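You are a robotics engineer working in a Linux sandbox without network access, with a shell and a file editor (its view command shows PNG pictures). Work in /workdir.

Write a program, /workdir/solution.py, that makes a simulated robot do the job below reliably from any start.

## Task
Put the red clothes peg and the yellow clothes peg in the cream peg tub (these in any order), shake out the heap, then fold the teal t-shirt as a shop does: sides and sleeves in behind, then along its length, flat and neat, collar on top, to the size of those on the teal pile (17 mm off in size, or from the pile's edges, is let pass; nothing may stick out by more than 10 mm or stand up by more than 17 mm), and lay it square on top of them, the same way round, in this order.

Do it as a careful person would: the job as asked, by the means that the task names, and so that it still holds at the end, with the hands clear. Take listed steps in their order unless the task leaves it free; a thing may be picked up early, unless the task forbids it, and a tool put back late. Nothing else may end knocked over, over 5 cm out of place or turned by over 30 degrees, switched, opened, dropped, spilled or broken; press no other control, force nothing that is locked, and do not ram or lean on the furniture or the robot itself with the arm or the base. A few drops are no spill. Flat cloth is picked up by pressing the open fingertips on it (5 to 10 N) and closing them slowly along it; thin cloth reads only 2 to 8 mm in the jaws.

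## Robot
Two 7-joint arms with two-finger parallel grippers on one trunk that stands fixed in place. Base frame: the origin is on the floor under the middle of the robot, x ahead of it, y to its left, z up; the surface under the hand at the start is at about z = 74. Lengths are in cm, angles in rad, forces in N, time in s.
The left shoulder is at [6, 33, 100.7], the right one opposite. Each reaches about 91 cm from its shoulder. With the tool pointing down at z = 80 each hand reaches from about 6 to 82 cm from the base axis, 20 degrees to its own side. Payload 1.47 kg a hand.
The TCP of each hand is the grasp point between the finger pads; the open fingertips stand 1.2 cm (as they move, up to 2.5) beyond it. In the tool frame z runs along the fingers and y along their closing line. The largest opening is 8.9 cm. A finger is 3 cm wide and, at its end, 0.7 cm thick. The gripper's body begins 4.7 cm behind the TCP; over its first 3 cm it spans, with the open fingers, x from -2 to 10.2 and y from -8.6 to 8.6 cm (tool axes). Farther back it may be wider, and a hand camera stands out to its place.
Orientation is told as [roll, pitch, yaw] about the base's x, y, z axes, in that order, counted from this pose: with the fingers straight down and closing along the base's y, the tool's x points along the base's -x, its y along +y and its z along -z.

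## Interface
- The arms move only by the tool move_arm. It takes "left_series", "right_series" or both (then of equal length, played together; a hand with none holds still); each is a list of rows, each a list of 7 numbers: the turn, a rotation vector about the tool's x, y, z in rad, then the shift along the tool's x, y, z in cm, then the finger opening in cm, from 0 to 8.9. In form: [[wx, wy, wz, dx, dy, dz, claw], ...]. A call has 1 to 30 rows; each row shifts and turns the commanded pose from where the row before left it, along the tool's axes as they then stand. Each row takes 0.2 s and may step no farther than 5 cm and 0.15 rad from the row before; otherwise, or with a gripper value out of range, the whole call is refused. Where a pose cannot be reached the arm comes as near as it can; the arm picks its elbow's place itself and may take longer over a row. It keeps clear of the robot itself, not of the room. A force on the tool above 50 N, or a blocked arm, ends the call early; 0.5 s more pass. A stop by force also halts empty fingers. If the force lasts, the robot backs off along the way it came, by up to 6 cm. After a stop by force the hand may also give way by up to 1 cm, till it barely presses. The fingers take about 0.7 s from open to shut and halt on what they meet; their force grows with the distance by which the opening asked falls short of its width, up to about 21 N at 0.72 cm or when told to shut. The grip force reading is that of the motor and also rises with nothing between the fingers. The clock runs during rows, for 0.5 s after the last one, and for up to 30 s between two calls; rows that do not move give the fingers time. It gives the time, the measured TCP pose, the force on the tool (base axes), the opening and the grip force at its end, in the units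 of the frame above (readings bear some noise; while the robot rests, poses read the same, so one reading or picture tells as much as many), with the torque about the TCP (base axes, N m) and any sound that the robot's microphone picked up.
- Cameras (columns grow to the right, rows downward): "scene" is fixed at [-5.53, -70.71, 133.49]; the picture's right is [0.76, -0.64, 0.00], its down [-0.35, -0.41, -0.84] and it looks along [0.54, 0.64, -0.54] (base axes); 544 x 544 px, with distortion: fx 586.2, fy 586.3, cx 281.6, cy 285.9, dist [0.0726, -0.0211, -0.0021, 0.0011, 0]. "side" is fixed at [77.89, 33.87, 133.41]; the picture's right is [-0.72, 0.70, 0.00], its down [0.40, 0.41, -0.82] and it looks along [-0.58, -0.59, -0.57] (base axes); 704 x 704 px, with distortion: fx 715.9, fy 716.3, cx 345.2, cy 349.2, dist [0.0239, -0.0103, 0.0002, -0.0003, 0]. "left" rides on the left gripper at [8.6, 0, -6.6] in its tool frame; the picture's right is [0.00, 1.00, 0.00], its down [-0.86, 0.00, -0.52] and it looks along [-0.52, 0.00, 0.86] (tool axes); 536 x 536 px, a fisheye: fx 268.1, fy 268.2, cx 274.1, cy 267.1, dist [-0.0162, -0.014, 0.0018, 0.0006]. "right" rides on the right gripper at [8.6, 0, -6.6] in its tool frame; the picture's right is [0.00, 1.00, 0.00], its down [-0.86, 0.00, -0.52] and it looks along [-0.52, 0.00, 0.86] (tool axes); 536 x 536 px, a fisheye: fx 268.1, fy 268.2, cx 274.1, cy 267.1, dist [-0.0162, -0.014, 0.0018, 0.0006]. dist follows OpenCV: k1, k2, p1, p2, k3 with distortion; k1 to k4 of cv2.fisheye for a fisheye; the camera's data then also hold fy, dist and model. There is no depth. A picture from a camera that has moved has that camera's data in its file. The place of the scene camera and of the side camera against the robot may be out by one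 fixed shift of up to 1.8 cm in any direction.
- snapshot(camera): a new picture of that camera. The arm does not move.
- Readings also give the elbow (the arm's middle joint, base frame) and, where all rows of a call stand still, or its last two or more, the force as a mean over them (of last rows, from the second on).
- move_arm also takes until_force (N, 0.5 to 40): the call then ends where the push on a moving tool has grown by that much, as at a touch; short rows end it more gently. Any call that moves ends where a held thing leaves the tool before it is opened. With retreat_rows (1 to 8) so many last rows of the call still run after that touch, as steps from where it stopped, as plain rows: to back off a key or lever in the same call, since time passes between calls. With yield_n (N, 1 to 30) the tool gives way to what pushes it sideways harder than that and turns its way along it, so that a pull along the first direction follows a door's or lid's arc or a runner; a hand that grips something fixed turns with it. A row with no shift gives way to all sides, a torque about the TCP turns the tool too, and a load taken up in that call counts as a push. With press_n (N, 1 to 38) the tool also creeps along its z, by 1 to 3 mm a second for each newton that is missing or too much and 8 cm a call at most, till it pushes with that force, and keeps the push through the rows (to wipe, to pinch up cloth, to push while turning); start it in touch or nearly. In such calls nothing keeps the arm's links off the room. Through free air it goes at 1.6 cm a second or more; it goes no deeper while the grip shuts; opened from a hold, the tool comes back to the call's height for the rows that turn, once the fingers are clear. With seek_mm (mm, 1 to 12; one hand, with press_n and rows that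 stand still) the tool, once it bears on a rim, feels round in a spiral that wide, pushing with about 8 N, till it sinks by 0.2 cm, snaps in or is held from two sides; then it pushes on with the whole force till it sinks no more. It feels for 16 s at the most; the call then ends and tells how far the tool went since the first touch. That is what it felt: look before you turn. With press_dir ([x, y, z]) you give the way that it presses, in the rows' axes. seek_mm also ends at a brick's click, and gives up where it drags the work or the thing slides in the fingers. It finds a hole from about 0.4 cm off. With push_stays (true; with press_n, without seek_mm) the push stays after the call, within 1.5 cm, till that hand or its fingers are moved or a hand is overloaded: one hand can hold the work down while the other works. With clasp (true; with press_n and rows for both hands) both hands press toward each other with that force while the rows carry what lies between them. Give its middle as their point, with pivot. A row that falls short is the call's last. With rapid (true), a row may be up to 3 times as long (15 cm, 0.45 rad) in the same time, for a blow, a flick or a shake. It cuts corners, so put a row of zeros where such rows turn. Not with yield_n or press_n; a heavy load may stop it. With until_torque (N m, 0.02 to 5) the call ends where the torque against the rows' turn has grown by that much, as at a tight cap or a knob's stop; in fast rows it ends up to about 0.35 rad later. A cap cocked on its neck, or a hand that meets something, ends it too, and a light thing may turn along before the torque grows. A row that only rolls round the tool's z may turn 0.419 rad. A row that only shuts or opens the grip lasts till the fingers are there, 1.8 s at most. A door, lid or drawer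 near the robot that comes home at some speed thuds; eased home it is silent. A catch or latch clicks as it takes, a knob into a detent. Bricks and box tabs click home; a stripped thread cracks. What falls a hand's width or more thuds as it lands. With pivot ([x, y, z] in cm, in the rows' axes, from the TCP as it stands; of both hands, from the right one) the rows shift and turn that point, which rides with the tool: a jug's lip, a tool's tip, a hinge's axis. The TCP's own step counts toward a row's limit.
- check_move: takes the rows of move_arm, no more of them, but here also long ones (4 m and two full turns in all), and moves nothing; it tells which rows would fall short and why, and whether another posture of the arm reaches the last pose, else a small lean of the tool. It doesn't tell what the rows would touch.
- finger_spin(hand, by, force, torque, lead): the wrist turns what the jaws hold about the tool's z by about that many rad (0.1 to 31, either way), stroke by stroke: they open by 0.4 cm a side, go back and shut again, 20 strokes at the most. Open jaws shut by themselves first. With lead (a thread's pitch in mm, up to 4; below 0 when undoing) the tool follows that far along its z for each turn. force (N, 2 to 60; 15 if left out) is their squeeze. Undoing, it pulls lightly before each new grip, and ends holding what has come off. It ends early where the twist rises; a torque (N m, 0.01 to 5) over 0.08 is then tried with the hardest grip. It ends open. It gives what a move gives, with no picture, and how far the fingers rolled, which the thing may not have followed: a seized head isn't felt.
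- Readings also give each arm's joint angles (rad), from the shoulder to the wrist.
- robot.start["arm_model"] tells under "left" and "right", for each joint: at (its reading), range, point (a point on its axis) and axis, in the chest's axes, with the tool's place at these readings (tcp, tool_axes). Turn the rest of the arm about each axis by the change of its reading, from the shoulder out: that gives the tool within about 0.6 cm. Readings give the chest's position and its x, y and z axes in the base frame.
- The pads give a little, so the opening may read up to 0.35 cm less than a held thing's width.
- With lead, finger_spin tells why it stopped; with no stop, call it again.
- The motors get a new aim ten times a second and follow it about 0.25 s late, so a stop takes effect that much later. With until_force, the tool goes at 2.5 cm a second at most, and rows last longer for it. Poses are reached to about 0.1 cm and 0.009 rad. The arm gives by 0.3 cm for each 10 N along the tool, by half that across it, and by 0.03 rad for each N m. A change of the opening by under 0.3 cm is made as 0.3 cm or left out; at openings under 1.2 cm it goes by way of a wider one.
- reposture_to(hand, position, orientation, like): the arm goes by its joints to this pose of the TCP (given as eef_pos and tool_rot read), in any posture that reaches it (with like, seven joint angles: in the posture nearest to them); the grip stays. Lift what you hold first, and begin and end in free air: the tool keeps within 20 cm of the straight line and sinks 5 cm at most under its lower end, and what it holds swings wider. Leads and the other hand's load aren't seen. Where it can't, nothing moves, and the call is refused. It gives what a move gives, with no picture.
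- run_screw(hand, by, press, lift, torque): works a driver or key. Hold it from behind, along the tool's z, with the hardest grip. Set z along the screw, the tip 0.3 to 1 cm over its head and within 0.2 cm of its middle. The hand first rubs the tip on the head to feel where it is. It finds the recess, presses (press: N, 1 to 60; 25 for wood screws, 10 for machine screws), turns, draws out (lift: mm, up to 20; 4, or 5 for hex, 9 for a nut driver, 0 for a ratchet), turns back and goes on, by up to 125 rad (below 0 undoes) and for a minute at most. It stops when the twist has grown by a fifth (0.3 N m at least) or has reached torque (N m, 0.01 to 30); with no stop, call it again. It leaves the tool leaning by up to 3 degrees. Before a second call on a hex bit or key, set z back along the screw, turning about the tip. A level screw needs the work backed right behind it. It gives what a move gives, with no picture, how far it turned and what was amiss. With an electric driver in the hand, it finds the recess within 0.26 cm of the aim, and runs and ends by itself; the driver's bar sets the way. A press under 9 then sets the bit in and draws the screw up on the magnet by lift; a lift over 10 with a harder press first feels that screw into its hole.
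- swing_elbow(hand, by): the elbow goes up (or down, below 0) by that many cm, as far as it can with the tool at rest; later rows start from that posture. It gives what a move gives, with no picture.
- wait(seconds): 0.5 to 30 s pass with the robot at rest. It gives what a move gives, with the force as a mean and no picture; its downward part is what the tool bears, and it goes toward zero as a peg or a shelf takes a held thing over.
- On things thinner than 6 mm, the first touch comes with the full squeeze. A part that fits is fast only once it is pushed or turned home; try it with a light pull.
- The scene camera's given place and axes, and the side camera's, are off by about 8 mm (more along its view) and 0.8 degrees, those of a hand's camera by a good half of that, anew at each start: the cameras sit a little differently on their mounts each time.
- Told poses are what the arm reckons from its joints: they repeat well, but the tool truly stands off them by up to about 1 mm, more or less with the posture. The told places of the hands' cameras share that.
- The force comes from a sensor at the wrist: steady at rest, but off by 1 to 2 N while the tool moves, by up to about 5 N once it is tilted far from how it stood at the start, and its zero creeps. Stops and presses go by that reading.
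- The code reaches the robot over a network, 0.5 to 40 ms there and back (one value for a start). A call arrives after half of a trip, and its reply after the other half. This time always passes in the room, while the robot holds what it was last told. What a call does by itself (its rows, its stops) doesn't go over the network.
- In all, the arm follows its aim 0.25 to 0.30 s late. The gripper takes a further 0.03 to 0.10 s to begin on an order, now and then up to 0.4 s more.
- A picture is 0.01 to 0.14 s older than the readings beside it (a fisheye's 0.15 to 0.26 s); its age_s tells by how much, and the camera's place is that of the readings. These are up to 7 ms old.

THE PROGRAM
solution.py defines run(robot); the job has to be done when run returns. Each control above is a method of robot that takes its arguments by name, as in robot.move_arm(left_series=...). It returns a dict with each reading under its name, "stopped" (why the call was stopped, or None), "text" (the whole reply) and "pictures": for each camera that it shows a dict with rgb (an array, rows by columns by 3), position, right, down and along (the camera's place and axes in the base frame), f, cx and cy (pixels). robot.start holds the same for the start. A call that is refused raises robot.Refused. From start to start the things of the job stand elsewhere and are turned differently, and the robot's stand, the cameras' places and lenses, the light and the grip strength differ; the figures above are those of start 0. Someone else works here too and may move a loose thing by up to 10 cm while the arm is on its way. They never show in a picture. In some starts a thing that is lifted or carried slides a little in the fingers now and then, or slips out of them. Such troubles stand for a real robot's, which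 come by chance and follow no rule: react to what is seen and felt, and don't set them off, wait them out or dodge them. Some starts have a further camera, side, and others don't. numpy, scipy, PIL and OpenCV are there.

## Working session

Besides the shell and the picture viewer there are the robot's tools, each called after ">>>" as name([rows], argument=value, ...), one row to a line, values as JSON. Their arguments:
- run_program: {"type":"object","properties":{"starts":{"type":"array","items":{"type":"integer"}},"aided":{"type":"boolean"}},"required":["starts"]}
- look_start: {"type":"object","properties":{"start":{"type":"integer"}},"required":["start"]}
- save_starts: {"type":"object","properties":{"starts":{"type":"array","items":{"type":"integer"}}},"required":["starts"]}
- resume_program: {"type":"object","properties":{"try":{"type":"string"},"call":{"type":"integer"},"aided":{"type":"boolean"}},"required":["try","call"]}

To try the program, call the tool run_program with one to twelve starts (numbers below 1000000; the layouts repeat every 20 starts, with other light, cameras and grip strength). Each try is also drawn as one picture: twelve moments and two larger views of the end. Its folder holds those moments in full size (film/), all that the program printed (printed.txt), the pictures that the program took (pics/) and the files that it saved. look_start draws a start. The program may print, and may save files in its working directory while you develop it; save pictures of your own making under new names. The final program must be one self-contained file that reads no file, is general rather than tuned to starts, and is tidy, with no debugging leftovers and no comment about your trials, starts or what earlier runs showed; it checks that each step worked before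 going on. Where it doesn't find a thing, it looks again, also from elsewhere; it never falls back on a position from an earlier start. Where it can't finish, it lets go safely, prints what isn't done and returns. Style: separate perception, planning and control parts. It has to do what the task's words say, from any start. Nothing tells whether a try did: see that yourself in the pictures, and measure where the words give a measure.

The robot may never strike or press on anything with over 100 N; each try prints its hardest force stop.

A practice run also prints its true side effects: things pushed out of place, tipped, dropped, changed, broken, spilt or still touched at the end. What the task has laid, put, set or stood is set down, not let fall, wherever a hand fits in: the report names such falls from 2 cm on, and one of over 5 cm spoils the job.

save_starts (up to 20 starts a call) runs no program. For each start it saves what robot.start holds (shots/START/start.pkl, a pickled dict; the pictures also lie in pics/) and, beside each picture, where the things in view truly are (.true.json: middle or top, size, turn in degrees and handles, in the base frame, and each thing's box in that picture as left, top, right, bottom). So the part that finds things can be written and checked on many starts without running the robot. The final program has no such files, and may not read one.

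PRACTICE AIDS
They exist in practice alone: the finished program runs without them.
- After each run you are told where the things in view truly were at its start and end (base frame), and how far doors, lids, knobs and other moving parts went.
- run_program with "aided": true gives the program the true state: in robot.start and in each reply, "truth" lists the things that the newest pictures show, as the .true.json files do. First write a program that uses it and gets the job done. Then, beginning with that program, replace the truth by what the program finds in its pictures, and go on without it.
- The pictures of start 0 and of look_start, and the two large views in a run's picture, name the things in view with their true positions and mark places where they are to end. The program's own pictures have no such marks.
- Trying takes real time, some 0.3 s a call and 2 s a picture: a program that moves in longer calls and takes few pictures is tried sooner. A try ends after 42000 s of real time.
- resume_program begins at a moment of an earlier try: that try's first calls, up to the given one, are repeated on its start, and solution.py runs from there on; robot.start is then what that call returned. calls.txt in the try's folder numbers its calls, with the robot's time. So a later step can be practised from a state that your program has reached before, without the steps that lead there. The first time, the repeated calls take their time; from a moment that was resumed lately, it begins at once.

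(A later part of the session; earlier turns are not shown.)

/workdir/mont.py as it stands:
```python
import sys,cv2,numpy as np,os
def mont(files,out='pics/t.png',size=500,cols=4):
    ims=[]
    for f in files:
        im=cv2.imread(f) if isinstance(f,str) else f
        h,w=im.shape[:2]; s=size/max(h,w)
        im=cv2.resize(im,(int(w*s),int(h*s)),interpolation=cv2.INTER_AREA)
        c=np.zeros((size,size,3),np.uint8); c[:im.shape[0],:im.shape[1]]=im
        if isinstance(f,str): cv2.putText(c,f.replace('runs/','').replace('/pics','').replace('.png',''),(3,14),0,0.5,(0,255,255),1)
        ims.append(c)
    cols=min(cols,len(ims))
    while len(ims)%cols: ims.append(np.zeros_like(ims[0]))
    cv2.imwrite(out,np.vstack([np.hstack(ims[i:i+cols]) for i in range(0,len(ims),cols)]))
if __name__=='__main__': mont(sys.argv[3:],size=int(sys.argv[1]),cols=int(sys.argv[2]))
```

View /workdir/pics/t.png

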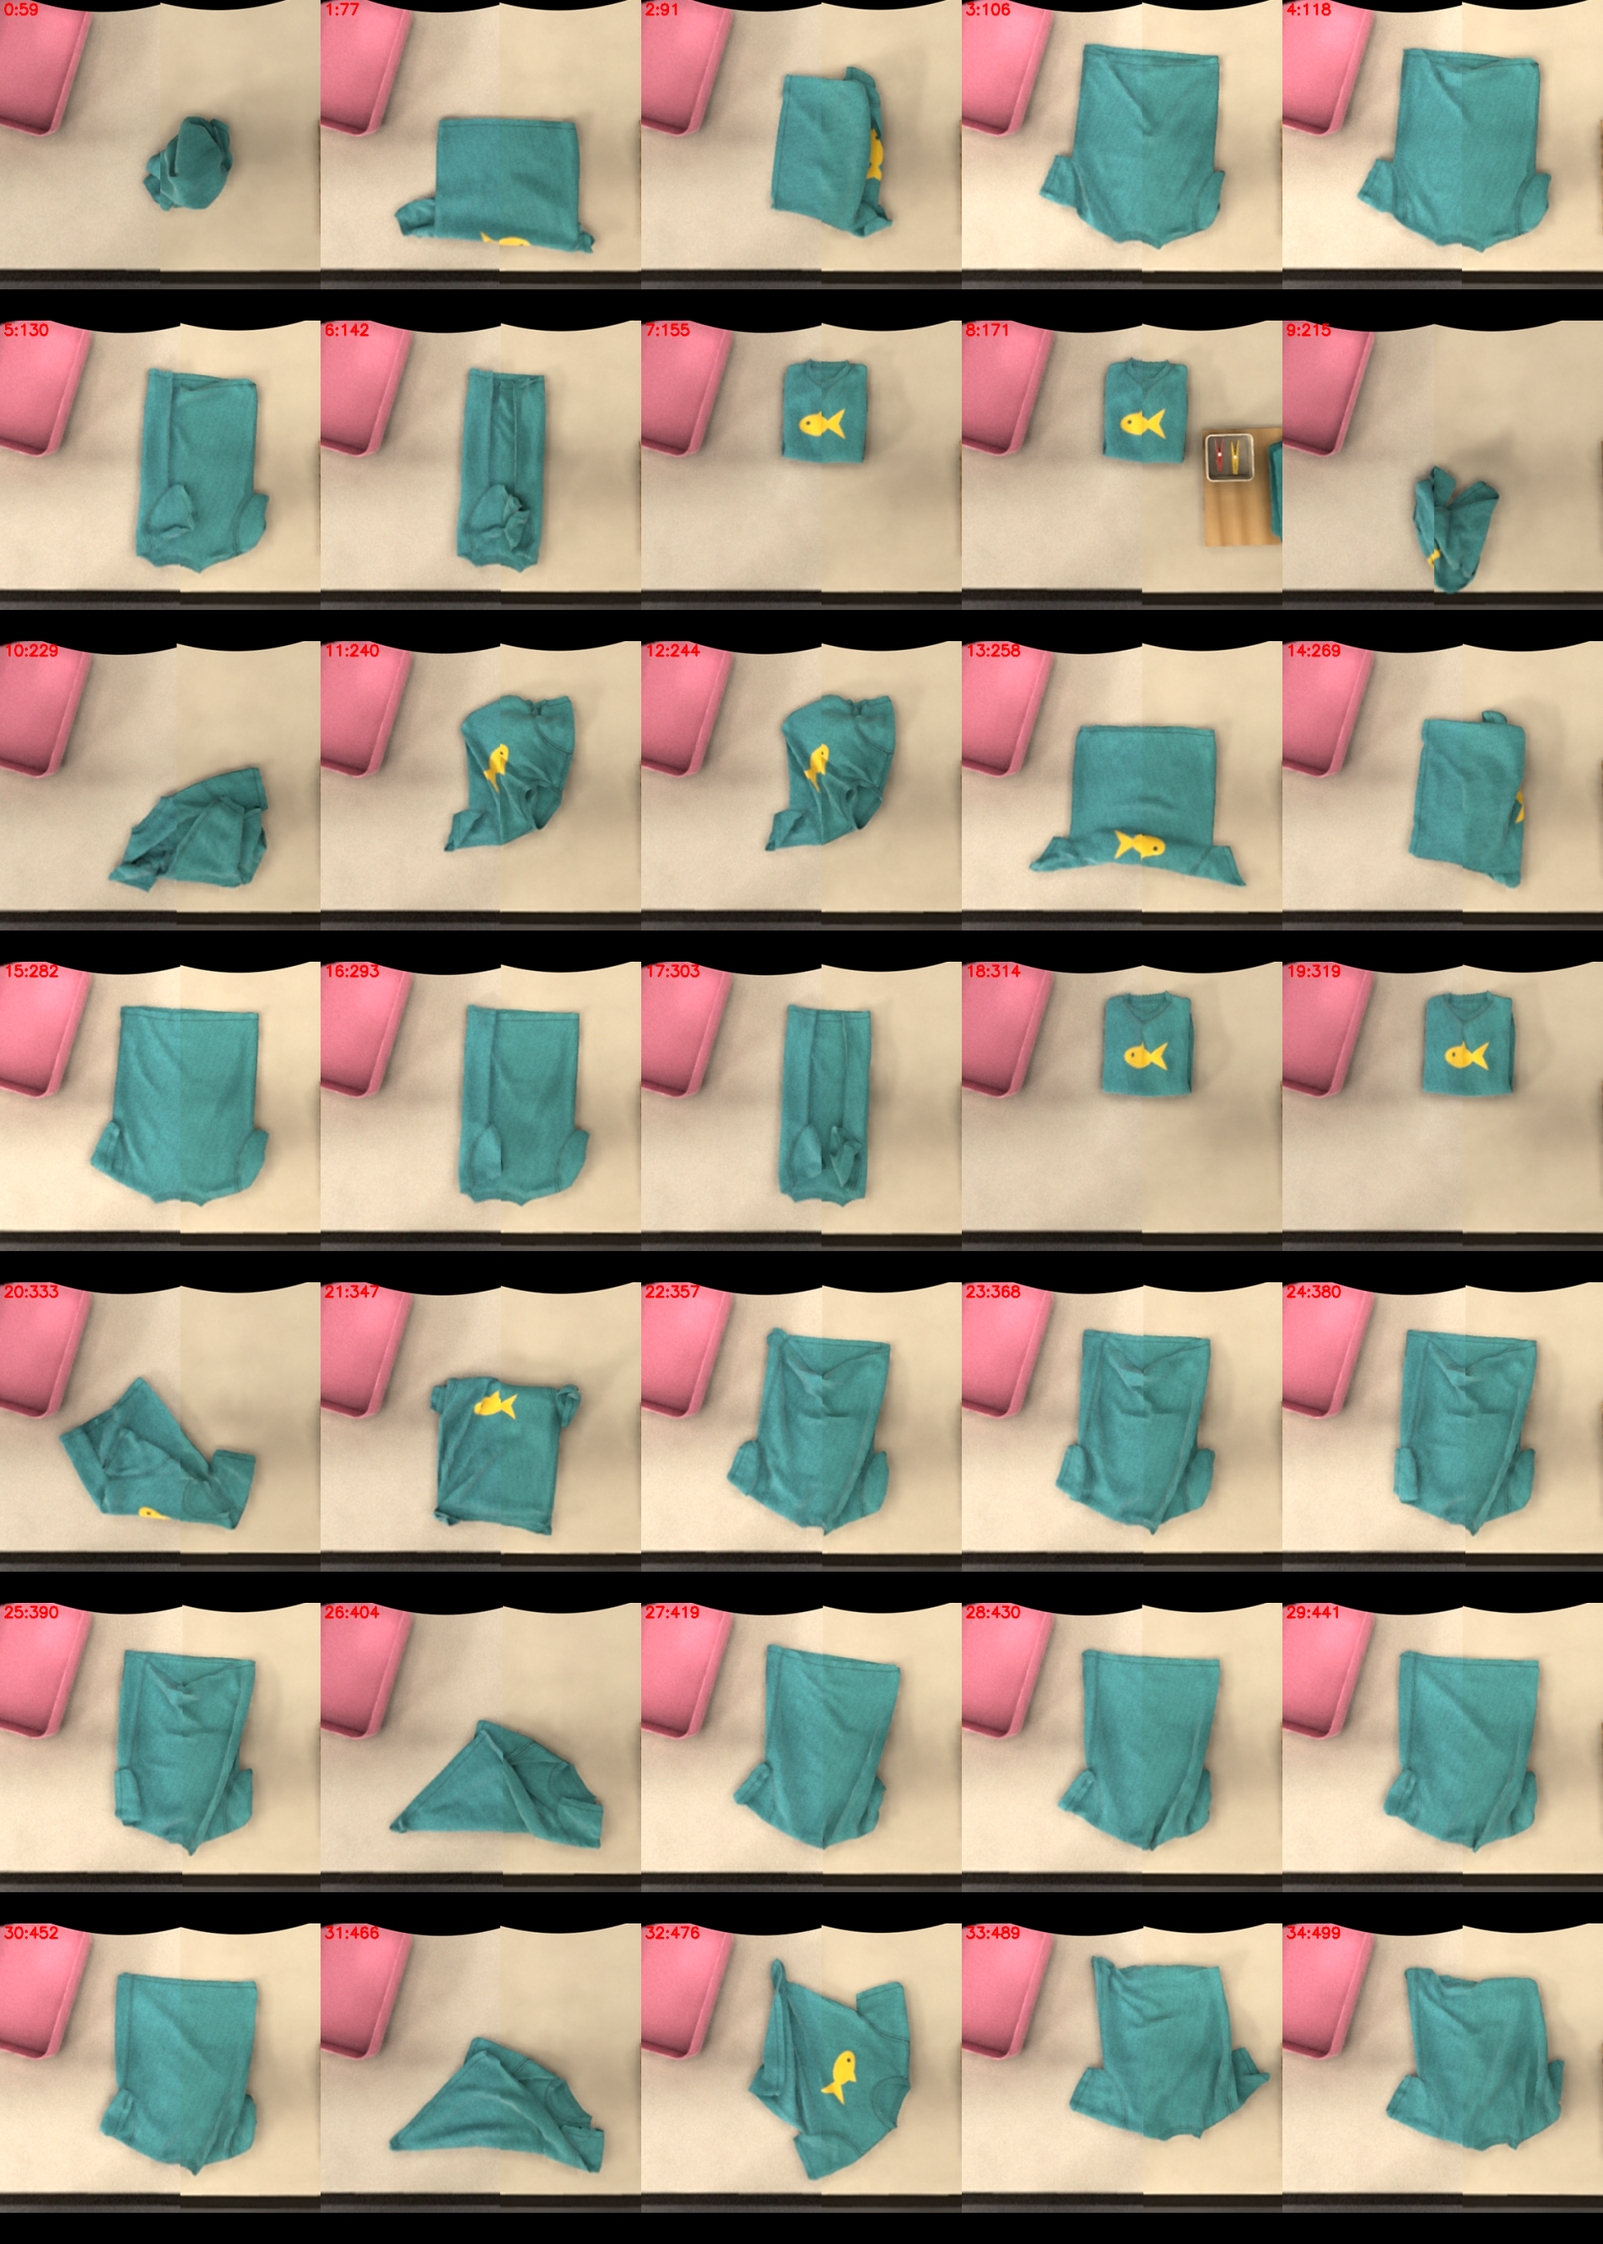

